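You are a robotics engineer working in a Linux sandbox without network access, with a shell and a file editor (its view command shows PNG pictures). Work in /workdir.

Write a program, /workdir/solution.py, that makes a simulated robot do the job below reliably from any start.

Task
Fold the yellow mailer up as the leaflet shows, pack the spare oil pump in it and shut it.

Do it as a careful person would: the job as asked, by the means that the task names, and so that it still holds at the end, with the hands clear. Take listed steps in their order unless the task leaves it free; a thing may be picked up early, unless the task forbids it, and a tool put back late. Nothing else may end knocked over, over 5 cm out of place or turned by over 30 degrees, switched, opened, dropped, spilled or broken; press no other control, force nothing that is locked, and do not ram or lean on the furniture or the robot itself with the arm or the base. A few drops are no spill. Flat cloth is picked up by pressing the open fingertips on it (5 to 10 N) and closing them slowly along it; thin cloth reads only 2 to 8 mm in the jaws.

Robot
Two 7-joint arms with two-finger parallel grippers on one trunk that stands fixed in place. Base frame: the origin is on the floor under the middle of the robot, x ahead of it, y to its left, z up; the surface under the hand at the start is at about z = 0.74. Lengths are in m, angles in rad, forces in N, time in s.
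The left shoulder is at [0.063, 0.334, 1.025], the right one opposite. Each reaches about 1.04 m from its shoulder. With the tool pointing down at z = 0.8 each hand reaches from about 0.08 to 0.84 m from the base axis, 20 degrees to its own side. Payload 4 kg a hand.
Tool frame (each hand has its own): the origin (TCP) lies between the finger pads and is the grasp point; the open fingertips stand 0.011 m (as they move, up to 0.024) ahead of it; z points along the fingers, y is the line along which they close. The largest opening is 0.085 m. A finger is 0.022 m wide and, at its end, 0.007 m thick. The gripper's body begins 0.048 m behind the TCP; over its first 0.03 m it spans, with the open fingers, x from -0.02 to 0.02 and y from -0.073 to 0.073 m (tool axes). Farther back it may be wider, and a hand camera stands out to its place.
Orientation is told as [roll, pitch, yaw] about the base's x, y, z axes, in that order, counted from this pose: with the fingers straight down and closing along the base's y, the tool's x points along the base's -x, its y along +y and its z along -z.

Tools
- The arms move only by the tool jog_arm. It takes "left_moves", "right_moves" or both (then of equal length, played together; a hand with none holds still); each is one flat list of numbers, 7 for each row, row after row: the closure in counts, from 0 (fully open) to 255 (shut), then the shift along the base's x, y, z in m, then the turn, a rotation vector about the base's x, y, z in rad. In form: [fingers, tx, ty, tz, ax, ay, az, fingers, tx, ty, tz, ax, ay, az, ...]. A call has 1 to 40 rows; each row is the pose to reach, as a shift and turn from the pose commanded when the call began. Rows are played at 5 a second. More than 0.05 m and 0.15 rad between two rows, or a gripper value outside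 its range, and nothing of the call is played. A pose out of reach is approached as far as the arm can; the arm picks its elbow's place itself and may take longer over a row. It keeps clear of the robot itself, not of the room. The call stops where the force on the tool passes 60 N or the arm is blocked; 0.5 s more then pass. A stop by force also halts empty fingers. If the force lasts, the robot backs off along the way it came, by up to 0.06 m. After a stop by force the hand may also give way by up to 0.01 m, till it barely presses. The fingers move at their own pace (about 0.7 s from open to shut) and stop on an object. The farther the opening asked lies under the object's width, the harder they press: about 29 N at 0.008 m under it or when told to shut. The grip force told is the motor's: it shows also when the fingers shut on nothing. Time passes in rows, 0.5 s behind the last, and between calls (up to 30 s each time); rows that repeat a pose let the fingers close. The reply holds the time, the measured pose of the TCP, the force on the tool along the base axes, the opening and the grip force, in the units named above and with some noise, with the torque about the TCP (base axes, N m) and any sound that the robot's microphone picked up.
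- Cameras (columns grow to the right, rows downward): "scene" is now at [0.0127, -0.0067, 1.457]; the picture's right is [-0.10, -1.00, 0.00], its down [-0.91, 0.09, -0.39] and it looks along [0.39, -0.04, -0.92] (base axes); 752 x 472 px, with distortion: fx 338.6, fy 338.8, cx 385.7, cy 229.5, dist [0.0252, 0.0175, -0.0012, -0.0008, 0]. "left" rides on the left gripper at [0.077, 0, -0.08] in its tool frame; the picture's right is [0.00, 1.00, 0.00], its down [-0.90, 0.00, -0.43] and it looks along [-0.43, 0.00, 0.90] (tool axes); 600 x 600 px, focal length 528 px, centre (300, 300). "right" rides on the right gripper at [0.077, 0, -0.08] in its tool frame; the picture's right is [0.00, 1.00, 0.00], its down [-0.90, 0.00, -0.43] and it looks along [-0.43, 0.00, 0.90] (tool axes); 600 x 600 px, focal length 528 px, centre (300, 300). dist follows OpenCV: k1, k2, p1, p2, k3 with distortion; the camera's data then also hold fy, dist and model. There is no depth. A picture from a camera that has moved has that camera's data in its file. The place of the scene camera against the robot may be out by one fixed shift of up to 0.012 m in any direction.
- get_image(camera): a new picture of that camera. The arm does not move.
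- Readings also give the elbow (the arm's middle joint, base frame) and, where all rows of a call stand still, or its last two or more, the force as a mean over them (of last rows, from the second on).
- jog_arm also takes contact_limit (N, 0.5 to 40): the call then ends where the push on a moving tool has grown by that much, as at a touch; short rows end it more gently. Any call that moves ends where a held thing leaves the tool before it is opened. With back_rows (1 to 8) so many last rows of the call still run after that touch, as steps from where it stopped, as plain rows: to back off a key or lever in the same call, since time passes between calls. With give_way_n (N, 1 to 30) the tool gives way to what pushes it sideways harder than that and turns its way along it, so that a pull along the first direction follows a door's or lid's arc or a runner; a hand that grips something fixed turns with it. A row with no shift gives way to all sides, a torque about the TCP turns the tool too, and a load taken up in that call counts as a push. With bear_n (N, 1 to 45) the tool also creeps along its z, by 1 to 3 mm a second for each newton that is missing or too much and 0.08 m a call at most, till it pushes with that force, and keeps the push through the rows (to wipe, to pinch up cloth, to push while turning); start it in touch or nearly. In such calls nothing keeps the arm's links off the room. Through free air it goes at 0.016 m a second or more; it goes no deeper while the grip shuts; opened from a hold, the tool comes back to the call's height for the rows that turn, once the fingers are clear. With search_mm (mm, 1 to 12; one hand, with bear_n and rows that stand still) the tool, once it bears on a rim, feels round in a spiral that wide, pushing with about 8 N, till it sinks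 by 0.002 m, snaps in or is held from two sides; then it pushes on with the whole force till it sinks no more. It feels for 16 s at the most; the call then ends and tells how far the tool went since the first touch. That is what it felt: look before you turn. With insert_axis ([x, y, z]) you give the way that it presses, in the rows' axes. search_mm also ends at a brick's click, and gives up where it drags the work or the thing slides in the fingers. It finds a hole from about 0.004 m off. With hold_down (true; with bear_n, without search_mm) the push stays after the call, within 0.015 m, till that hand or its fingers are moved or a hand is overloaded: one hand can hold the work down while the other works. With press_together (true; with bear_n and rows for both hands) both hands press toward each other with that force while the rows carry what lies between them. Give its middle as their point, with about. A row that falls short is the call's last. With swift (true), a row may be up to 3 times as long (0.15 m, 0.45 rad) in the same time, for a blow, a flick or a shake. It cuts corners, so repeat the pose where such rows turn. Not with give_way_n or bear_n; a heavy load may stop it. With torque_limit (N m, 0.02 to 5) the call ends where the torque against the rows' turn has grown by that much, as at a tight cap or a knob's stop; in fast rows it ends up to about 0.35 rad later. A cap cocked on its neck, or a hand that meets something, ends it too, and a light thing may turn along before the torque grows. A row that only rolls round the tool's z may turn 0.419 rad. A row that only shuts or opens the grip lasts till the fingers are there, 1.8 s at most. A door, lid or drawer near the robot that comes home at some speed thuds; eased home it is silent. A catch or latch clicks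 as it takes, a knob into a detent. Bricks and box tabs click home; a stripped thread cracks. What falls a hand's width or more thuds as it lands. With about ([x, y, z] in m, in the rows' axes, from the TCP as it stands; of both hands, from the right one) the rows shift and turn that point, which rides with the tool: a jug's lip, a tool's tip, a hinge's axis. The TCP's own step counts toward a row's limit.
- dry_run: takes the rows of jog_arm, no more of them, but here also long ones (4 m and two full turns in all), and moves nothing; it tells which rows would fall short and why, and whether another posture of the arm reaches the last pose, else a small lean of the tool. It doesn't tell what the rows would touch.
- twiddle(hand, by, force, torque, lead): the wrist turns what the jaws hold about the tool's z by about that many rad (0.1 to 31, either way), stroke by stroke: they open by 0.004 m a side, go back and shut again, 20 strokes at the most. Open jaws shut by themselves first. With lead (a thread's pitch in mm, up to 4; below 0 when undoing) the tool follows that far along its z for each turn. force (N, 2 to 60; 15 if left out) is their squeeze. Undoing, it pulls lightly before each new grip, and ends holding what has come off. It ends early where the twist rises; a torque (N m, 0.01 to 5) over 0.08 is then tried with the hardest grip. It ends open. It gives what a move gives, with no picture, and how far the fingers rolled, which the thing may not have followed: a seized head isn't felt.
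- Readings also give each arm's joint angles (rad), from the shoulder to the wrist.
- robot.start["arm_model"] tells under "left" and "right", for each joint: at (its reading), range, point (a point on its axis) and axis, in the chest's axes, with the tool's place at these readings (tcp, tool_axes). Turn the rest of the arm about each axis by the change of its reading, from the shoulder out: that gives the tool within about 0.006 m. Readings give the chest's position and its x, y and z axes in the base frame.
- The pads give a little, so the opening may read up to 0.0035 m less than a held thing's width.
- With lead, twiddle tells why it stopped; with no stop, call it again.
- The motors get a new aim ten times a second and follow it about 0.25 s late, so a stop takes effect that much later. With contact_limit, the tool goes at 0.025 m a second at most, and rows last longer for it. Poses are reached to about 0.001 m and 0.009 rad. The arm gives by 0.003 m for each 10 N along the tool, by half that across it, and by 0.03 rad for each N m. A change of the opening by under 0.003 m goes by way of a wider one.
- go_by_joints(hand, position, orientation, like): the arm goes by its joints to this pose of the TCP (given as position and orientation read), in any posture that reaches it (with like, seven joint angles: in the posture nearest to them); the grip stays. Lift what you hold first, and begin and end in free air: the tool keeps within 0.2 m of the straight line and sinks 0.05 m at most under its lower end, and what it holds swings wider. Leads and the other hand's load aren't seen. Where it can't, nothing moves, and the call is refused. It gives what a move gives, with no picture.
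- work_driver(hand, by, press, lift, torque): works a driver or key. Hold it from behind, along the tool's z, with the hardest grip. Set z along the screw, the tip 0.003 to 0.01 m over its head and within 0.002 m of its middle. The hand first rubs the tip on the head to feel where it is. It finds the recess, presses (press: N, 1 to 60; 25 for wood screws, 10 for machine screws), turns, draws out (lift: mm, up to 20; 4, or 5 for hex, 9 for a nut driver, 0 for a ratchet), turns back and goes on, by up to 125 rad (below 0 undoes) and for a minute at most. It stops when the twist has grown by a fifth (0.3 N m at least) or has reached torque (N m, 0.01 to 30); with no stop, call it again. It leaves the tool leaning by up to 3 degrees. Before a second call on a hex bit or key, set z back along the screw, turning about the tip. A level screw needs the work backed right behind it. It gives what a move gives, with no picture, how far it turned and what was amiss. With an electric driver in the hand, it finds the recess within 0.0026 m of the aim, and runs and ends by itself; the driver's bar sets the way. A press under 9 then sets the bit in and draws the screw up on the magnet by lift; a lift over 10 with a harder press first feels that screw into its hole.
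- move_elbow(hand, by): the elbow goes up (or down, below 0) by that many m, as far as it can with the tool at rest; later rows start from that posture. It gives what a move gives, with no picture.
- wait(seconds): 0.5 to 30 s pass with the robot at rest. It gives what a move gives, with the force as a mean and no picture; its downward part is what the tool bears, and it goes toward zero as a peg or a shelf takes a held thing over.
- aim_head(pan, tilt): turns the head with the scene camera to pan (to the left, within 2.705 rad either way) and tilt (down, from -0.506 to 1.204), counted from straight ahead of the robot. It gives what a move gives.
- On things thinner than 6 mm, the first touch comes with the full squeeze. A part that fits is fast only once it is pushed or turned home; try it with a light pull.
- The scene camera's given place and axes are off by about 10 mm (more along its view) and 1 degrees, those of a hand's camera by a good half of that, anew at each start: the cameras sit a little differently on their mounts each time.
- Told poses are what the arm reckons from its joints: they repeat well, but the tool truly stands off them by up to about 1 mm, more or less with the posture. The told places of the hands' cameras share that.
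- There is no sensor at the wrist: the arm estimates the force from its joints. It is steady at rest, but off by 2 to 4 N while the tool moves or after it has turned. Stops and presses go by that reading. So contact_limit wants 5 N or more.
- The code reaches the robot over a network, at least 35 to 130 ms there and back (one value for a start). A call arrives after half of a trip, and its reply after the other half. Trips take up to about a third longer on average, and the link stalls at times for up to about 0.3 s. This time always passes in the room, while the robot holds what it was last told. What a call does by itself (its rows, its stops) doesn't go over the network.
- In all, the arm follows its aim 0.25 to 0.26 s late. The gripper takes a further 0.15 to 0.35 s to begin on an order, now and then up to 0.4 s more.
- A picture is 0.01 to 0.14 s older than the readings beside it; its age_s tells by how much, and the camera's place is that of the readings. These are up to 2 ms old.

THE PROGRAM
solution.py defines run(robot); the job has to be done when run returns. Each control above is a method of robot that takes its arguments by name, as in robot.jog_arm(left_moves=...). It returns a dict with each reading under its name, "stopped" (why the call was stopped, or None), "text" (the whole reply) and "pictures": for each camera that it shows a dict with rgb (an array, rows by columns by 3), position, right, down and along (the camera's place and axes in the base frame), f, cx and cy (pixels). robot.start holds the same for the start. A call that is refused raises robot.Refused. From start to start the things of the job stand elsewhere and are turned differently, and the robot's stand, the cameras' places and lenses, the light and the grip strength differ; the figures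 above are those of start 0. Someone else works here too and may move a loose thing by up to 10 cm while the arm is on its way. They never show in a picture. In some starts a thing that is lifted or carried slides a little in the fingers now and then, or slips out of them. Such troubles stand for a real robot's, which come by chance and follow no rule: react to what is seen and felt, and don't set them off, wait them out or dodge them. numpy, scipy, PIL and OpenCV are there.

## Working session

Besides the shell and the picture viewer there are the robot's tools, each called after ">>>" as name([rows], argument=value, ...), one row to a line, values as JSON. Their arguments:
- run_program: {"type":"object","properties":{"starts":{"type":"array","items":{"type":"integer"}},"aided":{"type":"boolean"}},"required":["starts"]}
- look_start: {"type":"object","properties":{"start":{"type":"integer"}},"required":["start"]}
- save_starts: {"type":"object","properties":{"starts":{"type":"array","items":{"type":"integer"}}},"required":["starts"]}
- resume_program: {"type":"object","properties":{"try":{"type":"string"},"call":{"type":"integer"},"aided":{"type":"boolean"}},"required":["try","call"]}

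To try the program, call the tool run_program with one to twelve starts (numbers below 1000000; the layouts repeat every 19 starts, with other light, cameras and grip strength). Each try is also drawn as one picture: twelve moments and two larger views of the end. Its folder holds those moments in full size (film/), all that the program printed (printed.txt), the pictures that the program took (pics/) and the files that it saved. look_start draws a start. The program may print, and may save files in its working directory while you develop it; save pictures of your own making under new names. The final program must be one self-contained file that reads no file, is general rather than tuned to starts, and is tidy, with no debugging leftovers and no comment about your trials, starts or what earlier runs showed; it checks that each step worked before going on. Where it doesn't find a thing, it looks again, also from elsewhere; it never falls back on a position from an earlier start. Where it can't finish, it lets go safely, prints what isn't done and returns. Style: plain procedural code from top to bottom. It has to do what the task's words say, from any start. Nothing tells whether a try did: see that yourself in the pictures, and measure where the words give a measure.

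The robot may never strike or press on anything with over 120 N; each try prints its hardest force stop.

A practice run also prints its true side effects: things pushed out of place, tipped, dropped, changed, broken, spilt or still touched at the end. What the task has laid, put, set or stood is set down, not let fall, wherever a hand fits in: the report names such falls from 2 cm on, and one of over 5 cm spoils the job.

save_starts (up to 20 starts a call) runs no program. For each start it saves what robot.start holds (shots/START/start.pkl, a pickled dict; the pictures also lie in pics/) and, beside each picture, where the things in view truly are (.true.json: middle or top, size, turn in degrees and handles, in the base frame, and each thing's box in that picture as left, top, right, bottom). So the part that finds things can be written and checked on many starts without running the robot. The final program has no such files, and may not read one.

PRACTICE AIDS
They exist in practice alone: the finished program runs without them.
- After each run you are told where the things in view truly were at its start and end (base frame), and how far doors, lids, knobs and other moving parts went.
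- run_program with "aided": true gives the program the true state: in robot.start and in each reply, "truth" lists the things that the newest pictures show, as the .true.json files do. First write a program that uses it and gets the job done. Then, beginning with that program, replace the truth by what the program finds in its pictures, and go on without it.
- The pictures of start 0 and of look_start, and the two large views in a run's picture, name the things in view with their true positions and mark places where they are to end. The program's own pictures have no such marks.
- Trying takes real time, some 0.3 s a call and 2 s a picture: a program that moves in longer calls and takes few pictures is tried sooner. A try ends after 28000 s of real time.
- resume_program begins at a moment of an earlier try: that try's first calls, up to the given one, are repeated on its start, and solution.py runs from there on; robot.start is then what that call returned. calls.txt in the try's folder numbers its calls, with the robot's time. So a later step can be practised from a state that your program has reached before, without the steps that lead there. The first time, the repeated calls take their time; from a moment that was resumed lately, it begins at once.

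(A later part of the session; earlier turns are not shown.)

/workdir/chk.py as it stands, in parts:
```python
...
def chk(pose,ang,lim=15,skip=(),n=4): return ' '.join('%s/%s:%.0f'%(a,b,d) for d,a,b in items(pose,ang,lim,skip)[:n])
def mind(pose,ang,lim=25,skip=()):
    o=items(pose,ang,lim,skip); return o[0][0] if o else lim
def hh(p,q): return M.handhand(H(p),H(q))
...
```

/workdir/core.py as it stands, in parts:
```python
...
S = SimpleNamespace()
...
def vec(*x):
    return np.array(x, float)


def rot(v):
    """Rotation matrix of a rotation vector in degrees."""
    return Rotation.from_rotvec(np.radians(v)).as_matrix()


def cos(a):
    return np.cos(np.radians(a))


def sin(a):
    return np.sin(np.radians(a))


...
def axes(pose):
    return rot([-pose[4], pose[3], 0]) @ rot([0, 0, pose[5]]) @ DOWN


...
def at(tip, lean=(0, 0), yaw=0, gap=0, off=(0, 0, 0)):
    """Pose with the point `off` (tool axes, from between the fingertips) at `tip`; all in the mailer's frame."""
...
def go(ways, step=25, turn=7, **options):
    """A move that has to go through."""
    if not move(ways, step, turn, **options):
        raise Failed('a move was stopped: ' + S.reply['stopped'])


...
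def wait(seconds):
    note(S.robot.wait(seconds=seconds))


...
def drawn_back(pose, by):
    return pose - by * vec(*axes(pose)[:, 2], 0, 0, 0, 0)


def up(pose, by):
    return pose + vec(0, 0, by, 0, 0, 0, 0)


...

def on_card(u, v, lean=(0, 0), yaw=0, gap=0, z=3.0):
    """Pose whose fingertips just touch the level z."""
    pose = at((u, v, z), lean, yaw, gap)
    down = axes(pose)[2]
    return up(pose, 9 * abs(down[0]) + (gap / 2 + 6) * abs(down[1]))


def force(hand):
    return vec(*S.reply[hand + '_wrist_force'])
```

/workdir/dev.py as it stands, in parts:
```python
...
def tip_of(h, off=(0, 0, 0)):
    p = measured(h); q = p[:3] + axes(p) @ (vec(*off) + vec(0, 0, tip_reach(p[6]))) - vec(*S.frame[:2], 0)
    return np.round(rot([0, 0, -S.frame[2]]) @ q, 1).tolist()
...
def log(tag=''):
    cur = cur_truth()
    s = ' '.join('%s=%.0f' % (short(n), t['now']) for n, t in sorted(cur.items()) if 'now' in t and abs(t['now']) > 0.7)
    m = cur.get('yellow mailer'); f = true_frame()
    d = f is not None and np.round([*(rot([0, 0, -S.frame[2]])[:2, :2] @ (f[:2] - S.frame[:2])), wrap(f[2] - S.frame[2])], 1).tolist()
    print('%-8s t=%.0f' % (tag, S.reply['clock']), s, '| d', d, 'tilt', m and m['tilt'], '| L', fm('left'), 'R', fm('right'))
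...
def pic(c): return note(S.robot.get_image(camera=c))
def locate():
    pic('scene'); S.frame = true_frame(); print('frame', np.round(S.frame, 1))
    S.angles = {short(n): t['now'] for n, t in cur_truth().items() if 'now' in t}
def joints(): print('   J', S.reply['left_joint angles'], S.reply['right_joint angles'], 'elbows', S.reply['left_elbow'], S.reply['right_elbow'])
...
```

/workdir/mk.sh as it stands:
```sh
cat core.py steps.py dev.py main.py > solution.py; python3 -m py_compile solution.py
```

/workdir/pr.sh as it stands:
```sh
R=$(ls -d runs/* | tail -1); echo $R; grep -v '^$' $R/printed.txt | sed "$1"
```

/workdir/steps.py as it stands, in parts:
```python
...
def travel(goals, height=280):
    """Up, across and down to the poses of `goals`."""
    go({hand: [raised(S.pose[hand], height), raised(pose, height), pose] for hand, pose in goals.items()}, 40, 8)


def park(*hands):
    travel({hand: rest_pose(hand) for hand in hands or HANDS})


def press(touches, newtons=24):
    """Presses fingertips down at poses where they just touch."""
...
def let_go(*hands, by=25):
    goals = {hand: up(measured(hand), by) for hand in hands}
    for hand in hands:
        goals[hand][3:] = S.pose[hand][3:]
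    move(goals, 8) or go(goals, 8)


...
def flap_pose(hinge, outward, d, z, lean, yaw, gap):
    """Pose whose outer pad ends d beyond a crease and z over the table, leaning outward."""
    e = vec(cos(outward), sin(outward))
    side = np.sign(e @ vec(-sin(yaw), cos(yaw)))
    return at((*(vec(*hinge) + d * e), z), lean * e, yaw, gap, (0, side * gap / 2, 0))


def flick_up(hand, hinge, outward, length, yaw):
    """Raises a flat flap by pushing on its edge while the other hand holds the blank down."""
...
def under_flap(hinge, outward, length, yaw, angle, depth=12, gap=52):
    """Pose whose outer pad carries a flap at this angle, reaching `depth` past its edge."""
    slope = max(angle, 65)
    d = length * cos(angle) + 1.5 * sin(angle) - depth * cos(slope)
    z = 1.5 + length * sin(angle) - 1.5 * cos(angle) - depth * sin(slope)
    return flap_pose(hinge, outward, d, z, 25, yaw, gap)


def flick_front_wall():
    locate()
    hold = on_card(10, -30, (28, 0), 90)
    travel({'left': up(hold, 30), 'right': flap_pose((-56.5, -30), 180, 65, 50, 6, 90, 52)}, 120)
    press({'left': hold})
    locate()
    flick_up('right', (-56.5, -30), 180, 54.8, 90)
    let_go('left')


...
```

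>>> resume_program(try="runs/020_start0", call=28, aided=true)

```text
start 0: the program ran to its end; ended at 180 s after 48 calls; force stops 0; side effects: none; picture: runs/021_start0/film.png
truly, at the start (base frame, m): yellow mailer middle [0.459, 0.181, 0.741], turned -92.0 degrees; spare oil pump middle [0.448, -0.183, 0.757], turned 137.0 degrees; yellow mailer inside top [0.463, 0.181, 0.743], turned -92.0 degrees; yellow mailer left inner wall middle [0.466, 0.358, 0.741], turned to 0.0 degrees (shut 90.0, open 0.0); yellow mailer left wall top middle [0.465, 0.328, 0.741], turned to 0.0 degrees (shut 90.0, open 0.0); yellow mailer left outer wall middle [0.464, 0.297, 0.741], turned to -0.0 degrees (shut 90.0, open 0.0); yellow mailer right inner wall middle [0.451, 0.004, 0.741], turned to 0.0 degrees (shut 90.0, open 0.0); yellow mailer left back ear middle [0.546, 0.287, 0.741], turned to 0.0 degrees (shut 90.0, open 0.0); yellow mailer right wall top middle [0.452, 0.035, 0.741], turned to 0.0 degrees (shut 90.0, open 0.0); yellow mailer left front ear middle [0.381, 0.295, 0.741], turned to -0.0 degrees (shut 90.0, open 0.0); yellow mailer left lid wing middle [0.63, 0.271, 0.741], turned to 0.0 degrees (shut 90.0, open 0.0); yellow mailer right back ear middle [0.537, 0.068, 0.741], turned to 0.0 degrees (shut 90.0, open 0.0); yellow mailer right outer wall middle [0.454, 0.065, 0.741], turned to -0.0 degrees (shut 90.0, open 0.0); yellow mailer back wall middle [0.543, 0.178, 0.741], turned to -0.0 degrees (shut 90.0, open 0.0); yellow mailer right lid wing middle [0.622, 0.077, 0.741], turned to 0.0 degrees (shut 90.0, open 0.0); yellow mailer front wall middle [0.375, 0.185, 0.741], turned to 0.0 degrees (shut 90.0, open 0.0)
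truly, at the end (base frame, m): yellow mailer middle [0.468, 0.153, 0.742], turned -35.0 degrees; spare oil pump middle [0.448, -0.183, 0.757], turned 137.0 degrees; yellow mailer inside top [0.47, 0.156, 0.743], turned -35.0 degrees; yellow mailer left lid wing middle [0.425, 0.261, 0.852], turned to 0.2 degrees (shut 90.0, open 0.0); yellow mailer tuck flap middle [0.504, 0.204, 0.929], turned to 13.3 degrees (shut 90.0, open 0.0); yellow mailer lid middle [0.505, 0.205, 0.851], turned to 1.1 degrees (shut 90.0, open 0.0); yellow mailer left back ear middle [0.415, 0.267, 0.767], turned to -12.1 degrees (shut 90.0, open 0.0); yellow mailer back wall middle [0.502, 0.201, 0.769], turned to 85.7 degrees (shut 90.0, open 0.0); yellow mailer right lid wing middle [0.584, 0.149, 0.852], turned to 0.3 degrees (shut 90.0, open 0.0); yellow mailer left wall top middle [0.348, 0.237, 0.742], turned to -0.0 degrees (shut 90.0, open 0.0); yellow mailer left inner wall middle [0.323, 0.254, 0.742], turned to -0.0 degrees (shut 90.0, open 0.0); yellow mailer left outer wall middle [0.373, 0.219, 0.742], turned to 0.2 degrees (shut 90.0, open 0.0); yellow mailer left front ear middle [0.343, 0.165, 0.767], turned to 0.0 degrees (shut 90.0, open 0.0); yellow mailer right front ear middle [0.522, 0.039, 0.767], turned to 0.0 degrees (shut 90.0, open 0.0); yellow mailer front wall middle [0.433, 0.102, 0.768], turned to 79.1 degrees (shut 90.0, open 0.0); yellow mailer right back ear middle [0.594, 0.142, 0.767], turned to -12.1 degrees (shut 90.0, open 0.0)
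truly, parts that move: yellow mailer left inner wall turns from 90 (shut) to 0 (open) degrees: 0 at the start, 0 to 0 on the way, -0 at the end; yellow mailer left wall top turns from 90 (shut) to 0 (open) degrees: 0 at the start, 0 to 0 on the way, -0 at the end; yellow mailer left outer wall turns from 90 (shut) to 0 (open) degrees: -0 at the start, -0 to 0.7 on the way, 0.2 at the end; yellow mailer right inner wall turns from 90 (shut) to 0 (open) degrees: 0 at the start, 0 to 1.1 on the way, 0.1 at the end; yellow mailer left back ear turns from 90 (shut) to 0 (open) degrees: 0 at the start, -27.2 to 0.2 on the way, -12.1 at the end; yellow mailer right wall top turns from 90 (shut) to 0 (open) degrees: 0 at the start, -0.6 to 1.1 on the way, -0.1 at the end; yellow mailer left front ear turns from 90 (shut) to 0 (open) degrees: -0 at the start, -0 to 0.1 on the way, 0 at the end; yellow mailer left lid wing turns from 90 (shut) to 0 (open) degrees: 0 at the start, 0 to 0.2 on the way, 0.2 at the end
```

```bash
cd /workdir && sh pr.sh '' | cut -c1-300 | head -50
```

```text
runs/021_start0
frame [451.2 132.2  60.9]
frame [453.7 135.8  61. ]
flick    t=68 fw=19 tf=53 | d [2.6, -0.3, -0.1] tilt 0 | L [13, 2, 5] R [-11, 5, 19]
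rest     t=70 fw=19 tf=23 | d [2.6, -0.3, -0.1] tilt 0 | L [2, 2, 3] R [-1, 4, 15]
tuck     t=76 fw=19 tf=65 | d [2.6, -0.3, -0.1] tilt 0 | L [9, 2, 4] R [-1, 5, 15]
grip     t=78 fw=19 tf=66 | d [2.5, -0.3, -0.1] tilt 0 | L [9, 4, 5] R [-1, 4, 16]
0.0029
held     t=86 fw=19 tf=64 | d [-1.8, -0.5, -0.1] tilt 0 | L [4, 1, 6] R [-8, 5, 19]
pulled   t=99 bw=104 fw=19 lid=4 tf=-7 | d [3.1, -1.1, -0.1] tilt 4 | L [7, 2, -9] R [0, 4, 20]
free     t=108 bw=56 fw=19 lid=1 tf=13 | d [0.9, -0.9, -0.1] tilt 0 | L [2, 2, 2] R [2, 5, -4]
frame [454.8 136.2  60.9]
frame [455.3 136.8  61. ]
   J [-0.014, 1.229, 0.337, 1.112, -0.937, 1.681, -0.48] [0.028, 1.222, -0.785, 1.127, 0.291, 0.895, -0.244] elbows [0.4569, 0.341, 1.1641] [0.4539, -0.326, 1.173]
wait     t=140 bw=148 fw=19 lbe=-27 lid=1 rbe=-27 tf=13 | d [-0.5, 0.0, 0.1] tilt 0 | L [7, 4, 12] R [-7, 6, 20]
rel      t=144 bw=87 fw=19 lbe=-12 lid=1 rbe=-12 tf=13 | d [-0.5, 0.0, 0.1] tilt 0 | L [2, 2, 4] R [-6, 6, 21]
frame [455.  136.3  61.1]
   J [1.168, 0.852, 0.398, 1.573, 0.136, 0.932, -0.456] [0.03, 1.222, -0.785, 1.126, 0.29, 0.894, -0.244] elbows [0.19, 0.04, 1.3001] [0.4539, -0.326, 1.173]
97       t=156 bw=86 fw=70 lid=1 rbe=-12 riw=1 row=1 rwt=1 tf=13 | d [21.1, -4.1, -5.3] tilt 3 | L [-3, 4, 3] R [3, 5, 17]
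157      t=159 bw=86 fw=133 lid=1 rbe=-12 tf=13 | d [22.0, -4.0, -6.0] tilt 0 | L [-1, 2, 7] R [2, 4, 17]
wait     t=170 bw=86 fw=134 lid=1 rbe=-12 tf=13 | d [22.0, -4.0, -6.0] tilt 0 | L [-1, 2, 7] R [3, 4, 17]
free     t=180 bw=86 fw=79 lbe=-12 lid=1 rbe=-12 tf=13 | d [20.5, -3.2, -6.1] tilt 0 | L [3, 2, 4] R [1, 5, -4]
```

```bash
cd /workdir && cat runs/021_start0/calls.txt | tail -24 | tr '\n' ';'; cat > main.py <<'E'
def main():
    locate()
    hold = on_card(-15, -172, (-20, -20), 135)
    front = (-56.5, -35), 180
    travel({'left': flap_pose(*front, 67, 30, 25, 90, 52)}); log('t'); pic('scene'); pic('left')
    go({'left': flap_pose(*front, 60, 3.5, 25, 90, 52)}, 10); log('in')
    for a0 in range(17,98,15):
        go({'left': [under_flap(*front, 54.8, 90, a) for a in np.arange(a0, a0+11, 5)]}); log('%d'%(a0+10)); print(tip_of('left',(0,26,0)))
        pic('scene')
E
sh mk.sh
```

```text
53 105.8 s jog_arm;54 107.6 s jog_arm;55 107.7 s get_image;56 110.7 s jog_arm;57 111.9 s jog_arm;58 113.7 s jog_arm;59 115.1 s jog_arm;60 115.2 s get_image;61 120.4 s jog_arm;62 124.5 s jog_arm;63 129.3 s jog_arm;64 139.9 s wait;65 144.1 s jog_arm;66 145.3 s jog_arm;67 145.4 s get_image;68 150.8 s jog_arm;69 152.0 s jog_arm;70 156.0 s jog_arm;71 159.0 s jog_arm;72 169.6 s wait;73 173.4 s jog_arm;74 174.4 s jog_arm;75 176.2 s jog_arm;76 180.1 s jog_arm;
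```

>>> resume_program(try="runs/021_start0", call=66, aided=true)

```text
start 0: the program ran to its end; ended at 160 s after 17 calls; force stops 0; side effects: spares mailer front is still touched; spares mailer right inner is still touched; picture: runs/022_start0/film.png
truly, at the start (base frame, m): yellow mailer middle [0.459, 0.181, 0.741], turned -92.0 degrees; spare oil pump middle [0.448, -0.183, 0.757], turned 137.0 degrees; yellow mailer inside top [0.463, 0.181, 0.743], turned -92.0 degrees; yellow mailer left inner wall middle [0.466, 0.358, 0.741], turned to 0.0 degrees (shut 90.0, open 0.0); yellow mailer left wall top middle [0.465, 0.328, 0.741], turned to 0.0 degrees (shut 90.0, open 0.0); yellow mailer left outer wall middle [0.464, 0.297, 0.741], turned to -0.0 degrees (shut 90.0, open 0.0); yellow mailer right inner wall middle [0.451, 0.004, 0.741], turned to 0.0 degrees (shut 90.0, open 0.0); yellow mailer left back ear middle [0.546, 0.287, 0.741], turned to 0.0 degrees (shut 90.0, open 0.0); yellow mailer right wall top middle [0.452, 0.035, 0.741], turned to 0.0 degrees (shut 90.0, open 0.0); yellow mailer left front ear middle [0.381, 0.295, 0.741], turned to -0.0 degrees (shut 90.0, open 0.0); yellow mailer left lid wing middle [0.63, 0.271, 0.741], turned to 0.0 degrees (shut 90.0, open 0.0); yellow mailer right back ear middle [0.537, 0.068, 0.741], turned to 0.0 degrees (shut 90.0, open 0.0); yellow mailer right outer wall middle [0.454, 0.065, 0.741], turned to -0.0 degrees (shut 90.0, open 0.0); yellow mailer back wall middle [0.543, 0.178, 0.741], turned to -0.0 degrees (shut 90.0, open 0.0); yellow mailer right lid wing middle [0.622, 0.077, 0.741], turned to 0.0 degrees (shut 90.0, open 0.0); yellow mailer front wall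 middle [0.375, 0.185, 0.741], turned to 0.0 degrees (shut 90.0, open 0.0)
truly, at the end (base frame, m): yellow mailer middle [0.471, 0.155, 0.748], turned -35.0 degrees; spare oil pump middle [0.448, -0.183, 0.757], turned 137.0 degrees; yellow mailer inside top [0.473, 0.159, 0.749], turned -35.0 degrees; yellow mailer right inner wall middle [0.615, 0.053, 0.741], turned to 1.1 degrees (shut 90.0, open 0.0); yellow mailer right wall top middle [0.59, 0.07, 0.741], turned to 1.1 degrees (shut 90.0, open 0.0); yellow mailer front wall middle [0.434, 0.102, 0.773], turned to 71.0 degrees (shut 90.0, open 0.0); yellow mailer right outer wall middle [0.565, 0.088, 0.743], turned to 0.6 degrees (shut 90.0, open 0.0); yellow mailer right front ear middle [0.523, 0.038, 0.767], turned to 0.0 degrees (shut 90.0, open 0.0); yellow mailer right back ear middle [0.598, 0.143, 0.768], turned to -12.1 degrees (shut 90.0, open 0.0); yellow mailer back wall middle [0.506, 0.202, 0.775], turned to 86.2 degrees (shut 90.0, open 0.0); yellow mailer lid middle [0.512, 0.204, 0.857], turned to 1.1 degrees (shut 90.0, open 0.0); yellow mailer left front ear middle [0.345, 0.165, 0.778], turned to 0.1 degrees (shut 90.0, open 0.0); yellow mailer tuck flap middle [0.513, 0.2, 0.936], turned to 13.3 degrees (shut 90.0, open 0.0); yellow mailer left outer wall middle [0.377, 0.223, 0.753], turned to -0.0 degrees (shut 90.0, open 0.0); yellow mailer left lid wing middle [0.433, 0.26, 0.863], turned to 0.2 degrees (shut 90.0, open 0.0); yellow mailer left back ear middle [0.42, 0.27, 0.779], turned to -12.1 degrees (shut 90.0, open 0.0)
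truly, parts that move: yellow mailer left inner wall turns from 90 (shut) to 0 (open) degrees: 0 at the start, 0 to 0 on the way, -0 at the end; yellow mailer left wall top turns from 90 (shut) to 0 (open) degrees: 0 at the start, 0 to 0 on the way, -0 at the end; yellow mailer left outer wall turns from 90 (shut) to 0 (open) degrees: -0 at the start, -0 to 0.7 on the way, -0 at the end; yellow mailer right inner wall turns from 90 (shut) to 0 (open) degrees: 0 at the start, 0 to 1.8 on the way, 1.1 at the end; yellow mailer left back ear turns from 90 (shut) to 0 (open) degrees: 0 at the start, -27.2 to 0.2 on the way, -12.1 at the end; yellow mailer right wall top turns from 90 (shut) to 0 (open) degrees: 0 at the start, -0.6 to 1.1 on the way, 1.1 at the end; yellow mailer left front ear turns from 90 (shut) to 0 (open) degrees: -0 at the start, -0 to 0.1 on the way, 0.1 at the end; yellow mailer left lid wing turns from 90 (shut) to 0 (open) degrees: 0 at the start, 0 to 0.2 on the way, 0.2 at the end
```

```bash
cd /workdir && sh pr.sh '' | cut -c1-300 | head -50; ls runs/022*/pics/*.png
```

```text
runs/022_start0
frame [455.  136.3  61.1]
t        t=151 bw=87 fw=19 lid=1 rbe=-12 tf=13 | d [0.0, 0.0, -0.0] tilt 0 | L [2, 2, 3] R [-5, 6, 20]
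in       t=152 bw=87 fw=19 lbe=-12 lid=1 tf=13 | d [0.0, 0.0, 0.0] tilt 0 | L [1, 2, 2] R [-4, 6, 20]
27       t=154 bw=87 fw=24 lbe=-12 lid=1 tf=13 | d [0.5, -0.1, 0.1] tilt 0 | L [0, 2, 2] R [-4, 6, 20]
[-101.4, -35.2, 13.7]
42       t=155 bw=87 fw=34 lbe=-12 lid=1 row=-2 tf=13 | d [4.7, -0.9, -1.1] tilt 2 | L [-1, 1, 2] R [-3, 6, 18]
[-93.6, -35.0, 26.0]
57       t=156 bw=87 fw=45 lbe=-12 lid=1 row=-2 tf=13 | d [7.5, -1.6, -1.9] tilt 3 | L [-3, 2, 2] R [-2, 6, 18]
[-84.3, -35.1, 35.9]
72       t=158 bw=86 fw=55 lbe=-12 lid=1 row=-1 | d [13.4, -2.1, -3.2] tilt 3 | L [-3, 4, 1] R [-1, 5, 19]
[-72.6, -34.2, 40.9]
87       t=159 bw=86 fw=64 lbe=-12 lid=1 | d [15.9, -2.6, -4.0] tilt 3 | L [-3, 4, 2] R [-1, 5, 18]
[-62.2, -34.6, 44.0]
102      t=160 bw=86 fw=71 lbe=-12 lid=1 riw=1 | d [24.2, -4.9, -6.4] tilt 3 | L [-2, 4, 2] R [2, 3, 17]
[-50.8, -34.1, 43.5]
runs/022_start0/pics/090_scene.png
runs/022_start0/pics/092_scene.png
runs/022_start0/pics/093_left.png
runs/022_start0/pics/096_scene.png
runs/022_start0/pics/098_scene.png
runs/022_start0/pics/100_scene.png
runs/022_start0/pics/102_scene.png
runs/022_start0/pics/104_scene.png
runs/022_start0/pics/106_scene.png
```

```bash
cd /workdir && cat > t1.py <<'E'
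from chk import *
res=[]
for u,v,a,b,y in itertools.product((-5,5,15),(0,-30,-50),(-15,-20,-25,-30,-35),(0,-15,-30),(0,20,45,70,90,135,160,180)):
    p=on_card(u,v,(a,b),y)
    d=min(mind(p,dict(bw=104,lid=5,tf=-5,fw=88,lfe=-12,rfe=-12)),25)
    res.append((round(d),u,v,a,b,y))
for r in sorted(res)[::-1][:30]: print(r)
E
time python3 t1.py
```

```text
(12, 15, 0, -35, 0, 0)
(12, 15, -30, -35, 0, 0)
(12, 15, -50, -35, 0, 0)
(11, 15, -50, -35, -15, 0)
(10, 15, 0, -35, -15, 0)
(10, 15, -30, -35, -15, 0)
(10, 15, -50, -35, -30, 0)
(10, 5, 0, -30, 0, 0)
(10, 5, -30, -30, 0, 0)
(10, 5, -50, -30, 0, 0)
(9, 5, -30, -30, -15, 0)
(9, 5, -50, -30, -15, 0)
(9, 5, -50, -30, -30, 0)
(9, -5, 0, -20, -30, 0)
(9, -5, -30, -20, -30, 0)
(9, -5, -50, -20, -30, 0)
(8, 15, 0, -30, -30, 0)
(8, 15, -30, -30, -30, 0)
(8, 15, -50, -30, -30, 0)
(8, 5, 0, -25, -30, 0)
(8, 5, 0, -30, -15, 0)
(8, 5, -30, -25, -30, 0)
(8, 5, -50, -25, -30, 0)
(8, -5, 0, -20, 0, 0)
(8, -5, -30, -20, 0, 0)
(8, -5, -50, -20, 0, 0)
(7, 15, 0, -30, 0, 0)
(7, 15, 0, -30, -15, 0)
(7, 15, 0, -30, -30, 20)
(7, 15, -30, -30, 0, 0)
real	0m24.024s
user	0m23.922s
sys	0m0.184s
```

```bash
cd /workdir && python3 - <<'E'
s=open('steps.py').read()
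s=s[:s.index('def flick_front_wall')]
s+='''def fold_front_wall():
    front = (-56.5, -30), 180
    locate()
    hold = on_card(25, -30, (28, 0), 90)
    travel({'left': up(hold, 30), 'right': flap_pose(*front, 65, 50, 6, 90, 52)}, 120)
    press({'left': hold}, 28)
    locate()
    flick_up('right', *front, 54.8, 90)
    go({'right': [flap_pose(*front, 67, 30, 25, 90, 52), flap_pose(*front, 60, 3.5, 25, 90, 52)]}, 10)
    go({'right': [under_flap(*front, 54.8, 90, a) for a in np.arange(17, 98, 5)]}); log('97')
    go({'right': [under_flap(*front, 54.8, 90, a) for a in np.arange(102, 158, 5)]}); log('157')
    wait(10); log('wait')
    go({'right': [under_flap(*front, 54.8, 90, a) for a in np.arange(150, 74, -5)]})
    go({'right': drawn_back(S.pose['right'], 50)})
    let_go('left'); log('free')


def raise_back_wall():
    tuck = (220.5, -30), 0
    locate()
    hold = on_card(160, -30, (-30, -15), 0)
    travel({'left': flap_pose(*tuck, 60, 50, 6, 90, 52)}, 140)
    travel({'right': up(hold, 30)}, 140); joints()
    press({'right': hold}, 28)
    locate()
    flick_up('left', *tuck, 50, 90)
    go({'left': [flap_pose(*tuck, 62, 30, 25, 90, 52), flap_pose(*tuck, 55, 3.5, 25, 90, 52)]}, 10)
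    go({'left': [under_flap(*tuck, 50, 90, *x) for x in np.linspace((15, 11, 52), (65, 22, 14), 11)]}, 3)
    log('tuck')

    def grip(chord, radius):
        along = 65 + 0.36 * chord
        tip = vec(56.5, -30, 1.5) + radius * vec(cos(chord), 0, sin(chord)) + 28 * vec(cos(along), 0, sin(along))
        return at(tip, (90 - along, 0), 90)
    go({'left': grip(0, 164)}, 2, hold=4)
    log('grip'); print(S.reply['left_finger_gap'])
    let_go('right')
    hold = on_card(14, -30, (-34, -15), 0)
    go({'right': [up(S.pose['right'], 40), up(hold, 65), up(hold, 25)]})
    press({'right': hold}, 28)
    log('held'); joints()
    go({'left': [grip(a, 164 + min(8, a / 2)) for a in np.arange(5, 111, 5)]})
    wait(8)
    log('pulled')
    go({'left': [grip(a, 164) for a in np.arange(105, 64, -5)]})
    loose = vec(*S.pose['left'][:6], 50)
    go({'left': loose}, hold=3)
    go({'left': drawn_back(loose, 50)})
    let_go('right')
    log('free')


def set_back_wall():
    def behind(angle, off=0, v=-65):
        point = vec(56.5, v, 1.5) + 43 * vec(cos(angle), 0, sin(angle)) + (1.5 + off) * vec(sin(angle), 0, -cos(angle))
        return at(point, (np.interp(angle, [55, 90, 150], [54, 22, 0]), 0), 180, 0, (-11, 0, 0))
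    locate()
    hold = on_card(-10, -170, (-20, -22), 135)
    travel({'right': up(hold, 30)}, 140)
    press({'right': hold}, 32)
    locate()
    travel({'left': behind(55, 8, 200)}, 240)
    go({'left': behind(55, 8)}, 15); joints()
    go({'left': [behind(a) for a in np.arange(59, 160, 5)]})
    wait(10); log('wait')
    go({'left': [behind(a) for a in np.arange(150, 69, -5)]}); log('rel')
    go({'left': S.pose['left'] + 60 * vec(cos(S.frame[2]), sin(S.frame[2]), 0.5, 0, 0, 0, 0)})
    let_go('right'); park(); log('free')
'''
open('steps.py','w').write(s)
E
cat > main.py <<'E'
def main():
    fold_front_wall()
    raise_back_wall()
    set_back_wall()
E
sh mk.sh; sed -n 14,20p runs/020_start0/calls.txt
cat > t1.py <<'E'
from chk import *
exec(open('steps.py').read())
h=on_card(25,-30,(28,0),90)
for a in (17,65,100,130,150,157):
    p=under_flap((-56.5,-30),180,54.8,90,a); print(a,hh(h,p),chk(h,dict(fw=min(a,150))),'|',chk(p,dict(fw=min(a,150)),skip=('fw',)))
h=on_card(-10,-170,(-20,-22),135)
print([chk(h,dict(fw=88,rfe=-12,bw=t,tf=13,rbe=-25*(t>140)),25,n=2) for t in (56,100,120,135,150)])
E
python3 t1.py
```

```text
14 29.6 s jog_arm
15 33.7 s jog_arm
16 35.3 s jog_arm
17 35.4 s get_image
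18 35.5 s get_image
19 38.1 s jog_arm
20 39.3 s jog_arm
17 (65, 'link+')  | 
65 (32, 'link+')  | 
100 (9, 'link+')  | 
130 (0, 'link+')  | 
150 (1, 'link+')  | 
157 (0, 'link+')  | 
['', '', '', '', '']
```

```bash
cd /workdir && python3 - <<'E'
s=open('steps.py').read()
s=s.replace("""    go({'right': [flap_pose(*front, 67, 30, 25, 90, 52), flap_pose(*front, 60, 3.5, 25, 90, 52)]}, 10)
""","""    front = (-56.5, 35), 180
    go({'right': [flap_pose(*front, 67, 30, 25, 90, 52), flap_pose(*front, 60, 3.5, 25, 90, 52)]}, 10)
""")
open('steps.py','w').write(s)
E
sh mk.sh; cat > t1.py <<'E'
from chk import *
exec(open('steps.py').read())
h=on_card(25,-30,(28,0),90)
for a in (17,65,100,130,150,157):
    p=under_flap((-56.5,35),180,54.8,90,a); print(a,hh(h,p),chk(h,dict(fw=min(a,150))),'|',chk(p,dict(fw=min(a,150)),skip=('fw',)))
E
python3 t1.py
```

```text
17 (74, 'link+')  | 
65 (45, 'link+')  | 
100 (33, 'link+')  | 
130 (29, 'link+')  | 
150 (27, 'conn')  | 
157 (26, 'conn')  | 
```

>>> resume_program(try="runs/020_start0", call=16, aided=true)

```text
start 0: the program ran to its end; ended at 181 s after 58 calls; force stops 0; side effects: none; picture: runs/023_start0/film.png
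truly, at the start (base frame, m): yellow mailer middle [0.459, 0.181, 0.741], turned -92.0 degrees; spare oil pump middle [0.448, -0.183, 0.757], turned 137.0 degrees; yellow mailer inside top [0.463, 0.181, 0.743], turned -92.0 degrees; yellow mailer left inner wall middle [0.466, 0.358, 0.741], turned to 0.0 degrees (shut 90.0, open 0.0); yellow mailer left wall top middle [0.465, 0.328, 0.741], turned to 0.0 degrees (shut 90.0, open 0.0); yellow mailer left outer wall middle [0.464, 0.297, 0.741], turned to -0.0 degrees (shut 90.0, open 0.0); yellow mailer right inner wall middle [0.451, 0.004, 0.741], turned to 0.0 degrees (shut 90.0, open 0.0); yellow mailer left back ear middle [0.546, 0.287, 0.741], turned to 0.0 degrees (shut 90.0, open 0.0); yellow mailer right wall top middle [0.452, 0.035, 0.741], turned to 0.0 degrees (shut 90.0, open 0.0); yellow mailer left front ear middle [0.381, 0.295, 0.741], turned to -0.0 degrees (shut 90.0, open 0.0); yellow mailer left lid wing middle [0.63, 0.271, 0.741], turned to 0.0 degrees (shut 90.0, open 0.0); yellow mailer right back ear middle [0.537, 0.068, 0.741], turned to 0.0 degrees (shut 90.0, open 0.0); yellow mailer right outer wall middle [0.454, 0.065, 0.741], turned to -0.0 degrees (shut 90.0, open 0.0); yellow mailer back wall middle [0.543, 0.178, 0.741], turned to -0.0 degrees (shut 90.0, open 0.0); yellow mailer right lid wing middle [0.622, 0.077, 0.741], turned to 0.0 degrees (shut 90.0, open 0.0); yellow mailer front wall middle [0.375, 0.185, 0.741], turned to 0.0 degrees (shut 90.0, open 0.0)
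truly, at the end (base frame, m): yellow mailer middle [0.457, 0.136, 0.742], turned -29.0 degrees; spare oil pump middle [0.448, -0.183, 0.757], turned 137.0 degrees; yellow mailer inside top [0.459, 0.14, 0.743], turned -29.0 degrees; yellow mailer tuck flap middle [0.485, 0.185, 0.929], turned to 13.8 degrees (shut 90.0, open 0.0); yellow mailer left lid wing middle [0.401, 0.236, 0.853], turned to 0.1 degrees (shut 90.0, open 0.0); yellow mailer lid middle [0.486, 0.189, 0.851], turned to 1.1 degrees (shut 90.0, open 0.0); yellow mailer left back ear middle [0.392, 0.244, 0.767], turned to -12.9 degrees (shut 90.0, open 0.0); yellow mailer right lid wing middle [0.571, 0.142, 0.853], turned to 0.4 degrees (shut 90.0, open 0.0); yellow mailer back wall middle [0.485, 0.187, 0.769], turned to 87.6 degrees (shut 90.0, open 0.0); yellow mailer left wall top middle [0.329, 0.207, 0.742], turned to -0.0 degrees (shut 90.0, open 0.0); yellow mailer left outer wall middle [0.356, 0.192, 0.742], turned to 0.0 degrees (shut 90.0, open 0.0); yellow mailer left inner wall middle [0.302, 0.222, 0.742], turned to -0.0 degrees (shut 90.0, open 0.0); yellow mailer right front ear middle [0.522, 0.028, 0.767], turned to -13.2 degrees (shut 90.0, open 0.0); yellow mailer left front ear middle [0.331, 0.133, 0.767], turned to -13.2 degrees (shut 90.0, open 0.0); yellow mailer right back ear middle [0.583, 0.139, 0.767], turned to -12.9 degrees (shut 90.0, open 0.0); yellow mailer front wall middle [0.429, 0.085, 0.769], turned to 87.0 degrees (shut 90.0, open 0.0)
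truly, parts that move: yellow mailer left inner wall turns from 90 (shut) to 0 (open) degrees: 0 at the start, 0 to 0 on the way, -0 at the end; yellow mailer left wall top turns from 90 (shut) to 0 (open) degrees: 0 at the start, 0 to 0 on the way, -0 at the end; yellow mailer left outer wall turns from 90 (shut) to 0 (open) degrees: -0 at the start, -0 to 0.5 on the way, 0 at the end; yellow mailer right inner wall turns from 90 (shut) to 0 (open) degrees: 0 at the start, 0 to 0.8 on the way, 0.6 at the end; yellow mailer left back ear turns from 90 (shut) to 0 (open) degrees: 0 at the start, -28 to 0.1 on the way, -12.9 at the end; yellow mailer right wall top turns from 90 (shut) to 0 (open) degrees: 0 at the start, -0.8 to 0.1 on the way, -0.6 at the end; yellow mailer left front ear turns from 90 (shut) to 0 (open) degrees: -0 at the start, -27.9 to 0.1 on the way, -13.2 at the end; yellow mailer left lid wing turns from 90 (shut) to 0 (open) degrees: 0 at the start, 0 to 0.1 on the way, 0.1 at the end
```

```bash
cd /workdir && sh pr.sh '' | cut -c1-300 | head -50
```

```text
runs/023_start0
frame [450.8 132.2  60.9]
frame [451.2 132.2  60.9]
flick    t=48 fw=47 | d [0.0, 0.0, 0.0] tilt 0 | L [11, 9, 32] R [-11, 6, 0]
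rest     t=50 fw=19 | d [0.0, 0.0, 0.0] tilt 0 | L [5, 8, 32] R [0, 4, -2]
97       t=56 fw=92 | d [0.1, -0.1, 0.0] tilt 0 | L [5, 8, 32] R [-4, 3, -2]
157      t=59 fw=143 lfe=-17 | d [0.2, -0.4, 0.0] tilt 0 | L [5, 7, 32] R [-9, 6, 9]
wait     t=70 fw=147 lfe=-28 | d [0.5, -0.5, -0.2] tilt 0 | L [5, 6, 32] R [-7, 5, 5]
free     t=77 fw=87 lfe=-13 | d [0.5, -0.5, -0.2] tilt 0 | L [4, 2, 4] R [0, 4, -2]
frame [451.8 132.3  60.8]
   J [0.101, 0.84, 0.321, 1.396, -0.379, 1.033, 0.845] [0.625, 1.075, -0.145, 1.075, -0.508, 0.658, -2.402] elbows [0.374, 0.3042, 1.304] [0.363, -0.1181, 1.226]
frame [454.2 135.2  60.9]
flick    t=94 fw=87 rfe=-13 tf=53 | d [3.2, -0.5, -0.1] tilt 0 | L [12, 3, 8] R [-13, 4, 24]
rest     t=97 fw=87 rfe=-13 tf=23 | d [3.2, -0.5, -0.1] tilt 0 | L [3, 2, 3] R [-4, 2, 22]
tuck     t=102 fw=87 rfe=-13 tf=65 | d [3.2, -0.5, -0.1] tilt 0 | L [9, 2, 4] R [-5, 2, 22]
grip     t=104 fw=87 rfe=-13 tf=66 | d [3.2, -0.5, -0.1] tilt 0 | L [8, 2, 4] R [-5, 3, 22]
0.0031
held     t=113 fw=87 lfe=-13 rfe=-13 tf=64 | d [-0.8, -1.2, 0.0] tilt 0 | L [5, 1, 4] R [-8, 3, 27]
   J [-0.101, 1.014, 0.202, 1.173, -0.506, 1.321, 0.956] [0.225, 0.997, -0.548, 1.716, -0.642, 0.162, -1.911] elbows [0.4149, 0.3709, 1.2461] [0.4042, -0.2579, 1.256]
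pulled   t=126 bw=105 fw=87 lid=4 rfe=-13 tf=-6 | d [3.6, -1.4, 0.2] tilt 3 | L [10, 0, -13] R [-6, 5, 30]
free     t=134 bw=56 fw=87 lfe=-13 lid=1 rfe=-13 tf=14 | d [2.2, -1.8, 0.0] tilt 0 | L [3, 2, 2] R [1, 2, -4]
frame [456.8 136.2  60.9]
frame [457.8 136.8  61. ]
   J [0.0, 1.258, 0.358, 1.031, -0.967, 1.714, -0.527] [0.08, 1.206, -0.648, 1.072, 0.084, 0.927, -0.106] elbows [0.4611, 0.3359, 1.152] [0.4509, -0.3051, 1.1779]
wait     t=170 bw=148 fw=87 lbe=-28 lid=1 rbe=-28 rfe=-13 riw=1 rwt=-1 tf=14 | d [-0.3, -0.3, 0.1] tilt 0 | L [7, 5, 13] R [-8, 7, 28]
rel      t=174 bw=88 fw=87 lbe=-13 lid=1 rbe=-13 rfe=-13 riw=1 rwt=-1 tf=14 | d [-0.3, -0.3, 0.1] tilt 0 | L [1, 1, 2] R [-8, 8, 28]
free     t=181 bw=88 fw=87 lbe=-13 lfe=-13 lid=1 rbe=-13 rfe=-13 tf=14 | d [-0.7, 0.2, 0.0] tilt 0 | L [2, 2, 4] R [2, 4, -2]
```

```bash
cd /workdir && python3 - <<'E'
s=open('core.py').read()
i=s.index('def on_card'); j=s.index('def force')
s=s[:i]+'''def against(point, normal, lean=(0, 0), yaw=0):
    """Pose whose shut fingertips just touch the plane through `point` that faces along `normal`."""
    pose = at(point, lean, yaw)
    out = rot([0, 0, S.frame[2]]) @ (vec(*normal) * [1, S.mirror, 1])
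    x, y, z = -out @ axes(pose)
    bulge = max(8 * abs(x) + 6.5 * abs(y) + 3 * np.hypot(x, z) - 3 * z, 7.5 * abs(x) + 12.5 * abs(y) - 6 * z)
    return pose + bulge * vec(*out, 0, 0, 0, 0)


def on_card(u, v, lean=(0, 0), yaw=0):
    return against((u, v, 3), (0, 0, 1), lean, yaw)


'''+s[j:]
open('core.py','w').write(s)
E
cat > t1.py <<'E'
from chk import *
exec(open('steps.py').read())
base=dict(bw=88,fw=87,lid=1,tf=14,lfe=-13,rfe=-13,rbe=-13)
def ear(end,b,lean,yaw,rho=38,z=22,off=0):
    n=vec(end*cos(b),sin(b),0)
    return against(vec(end*57.5,85,z)+rho*vec(-end*sin(b),cos(b),0)+(1.5+off)*n,n,lean,yaw)
for yaw in (0,-30,-60,-90,30,60):
  print('yaw',yaw)
  for b in (-20,0,20,40,60,90,120,150):
    r=[(round(mind(ear(1,b,(a,l),yaw),dict(base,lbe=b),20,skip=('lbe',))),a,l) for a in (0,-10,-20,-30) for l in (15,25,35,45)]
    print(b,sorted(r,key=lambda x:(-min(x[0],14),np.hypot(x[1],x[2])))[:5])
E
time python3 t1.py
```

```text
yaw 0
-20 [(9, 0, 45), (8, -30, 45), (6, 0, 25), (6, 0, 35), (6, -10, 45)]
0 [(13, 0, 45), (11, -10, 45), (10, -20, 45), (9, -30, 35), (9, -30, 45)]
20 [(15, 0, 45), (14, -10, 45), (12, -20, 45), (11, -20, 35), (11, -30, 45)]
40 [(15, -20, 35), (18, -10, 45), (14, -30, 35), (17, -20, 45), (16, -30, 45)]
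60 [(14, -20, 15), (18, -10, 25), (17, -20, 25), (20, -10, 35), (16, -30, 25)]
90 [(18, -20, 15), (20, -20, 25), (19, -30, 15), (16, 0, 35), (19, -10, 35)]
120 [(19, -20, 15), (20, -20, 25), (20, -30, 15), (20, -30, 25), (20, -20, 35)]
150 [(14, -20, 15), (17, -30, 15), (16, -30, 25), (12, -20, 25), (11, -20, 35)]
yaw -30
-20 [(10, 0, 45), (9, -20, 45), (8, -30, 45), (7, -30, 35), (4, -10, 45)]
0 [(12, 0, 45), (11, -10, 45), (9, -30, 25), (9, -20, 35), (9, -20, 45)]
20 [(15, -10, 35), (17, 0, 45), (16, -10, 45), (14, -20, 45), (12, -20, 35)]
40 [(15, -20, 25), (18, 0, 35), (19, -10, 35), (17, -20, 35), (20, 0, 45)]
60 [(14, -20, 15), (18, -20, 25), (14, -30, 15), (17, 0, 35), (20, -10, 35)]
90 [(18, -20, 15), (20, -20, 25), (14, -30, 15), (15, -10, 35), (16, -30, 25)]
120 [(18, -20, 15), (20, -20, 25), (14, -30, 25), (20, -20, 35), (14, -30, 35)]
150 [(15, -30, 15), (13, -20, 15), (13, -20, 25), (12, -20, 35), (10, -30, 25)]
yaw -60
-20 [(10, 0, 45), (9, -10, 45), (9, -30, 35), (8, -10, 35), (8, -20, 45)]
0 [(14, 0, 35), (15, 0, 45), (12, -10, 35), (12, -10, 45), (10, -20, 45)]
20 [(19, 0, 35), (16, -10, 35), (20, 0, 45), (17, -10, 45), (14, -20, 45)]
40 [(15, -20, 25), (19, -10, 35), (17, -20, 35), (20, 0, 45), (20, -10, 45)]
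60 [(14, -20, 15), (18, -20, 25), (14, -30, 15), (20, -10, 35), (16, -30, 25)]
90 [(14, -20, 15), (17, -10, 25), (20, -20, 25), (18, -10, 35), (20, -20, 35)]
120 [(15, -20, 35), (17, -10, 45), (12, -20, 45), (10, -10, 35), (9, -20, 15)]
150 [(7, -20, 45), (4, -30, 15), (4, -10, 45), (3, -30, 25), (0, -20, 15)]
yaw -90
-20 [(12, 0, 35), (11, 0, 45), (9, 0, 25), (9, -10, 45), (9, -30, 35)]
0 [(14, 0, 35), (15, 0, 45), (13, -10, 35), (12, -10, 45), (10, -20, 35)]
20 [(16, 0, 35), (16, -10, 35), (20, 0, 45), (17, -10, 45), (14, -20, 45)]
40 [(16, -10, 25), (14, -20, 25), (19, -10, 35), (16, -20, 35), (20, 0, 45)]
60 [(14, 0, 35), (19, -10, 35), (14, -30, 25), (19, -20, 35), (20, 0, 45)]
90 [(14, -20, 35), (15, -10, 45), (19, -20, 45), (13, 0, 45), (10, -20, 25)]
120 [(10, -20, 15), (9, -20, 45), (8, -20, 25), (8, -20, 35), (1, -30, 15)]
150 [(0, -20, 15), (0, -30, 15), (-1, 0, 15), (-1, -10, 15), (-1, 0, 25)]
yaw 30
-20 [(12, 0, 35), (11, 0, 25), (11, 0, 45), (10, -10, 35), (9, -10, 45)]
0 [(14, 0, 35), (13, 0, 45), (11, 0, 25), (11, -10, 45), (10, -20, 45)]
20 [(15, 0, 45), (14, -10, 45), (12, -20, 45), (11, -30, 35), (11, -30, 45)]
40 [(14, -20, 35), (18, -10, 45), (15, -20, 45), (14, -30, 45), (12, 0, 45)]
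60 [(15, -20, 25), (14, -30, 25), (17, -20, 35), (17, -10, 45), (16, -30, 35)]
90 [(19, -20, 15), (20, -20, 25), (18, -30, 15), (20, -30, 25), (20, -20, 35)]
120 [(18, -20, 15), (20, -20, 25), (18, -30, 15), (18, -30, 25), (20, -20, 35)]
150 [(14, -20, 15), (15, -30, 15), (15, -30, 25), (14, -30, 35), (14, -20, 45)]
yaw 60
-20 [(11, 0, 45), (10, -10, 35), (9, -20, 35), (9, -10, 45), (9, -30, 35)]
0 [(15, 0, 45), (12, -10, 35), (12, -10, 45), (11, -10, 25), (10, -20, 35)]
20 [(17, 0, 35), (14, -10, 35), (18, 0, 45), (15, -10, 45), (12, 0, 25)]
40 [(20, 0, 45), (18, -10, 45), (16, -20, 45), (14, -30, 45), (13, 0, 35)]
60 [(14, -30, 25), (17, -20, 35), (15, -10, 45), (16, -30, 35), (20, -20, 45)]
90 [(15, -20, 35), (20, -20, 45), (10, -20, 15), (10, -20, 25), (10, -30, 45)]
120 [(11, -20, 15), (10, -20, 25), (9, -20, 35), (8, -20, 45), (0, -30, 15)]
150 [(6, -30, 45), (3, -30, 35), (0, -20, 15), (0, -30, 15), (-1, 0, 15)]
real	0m21.149s
user	0m21.048s
sys	0m0.161s
```

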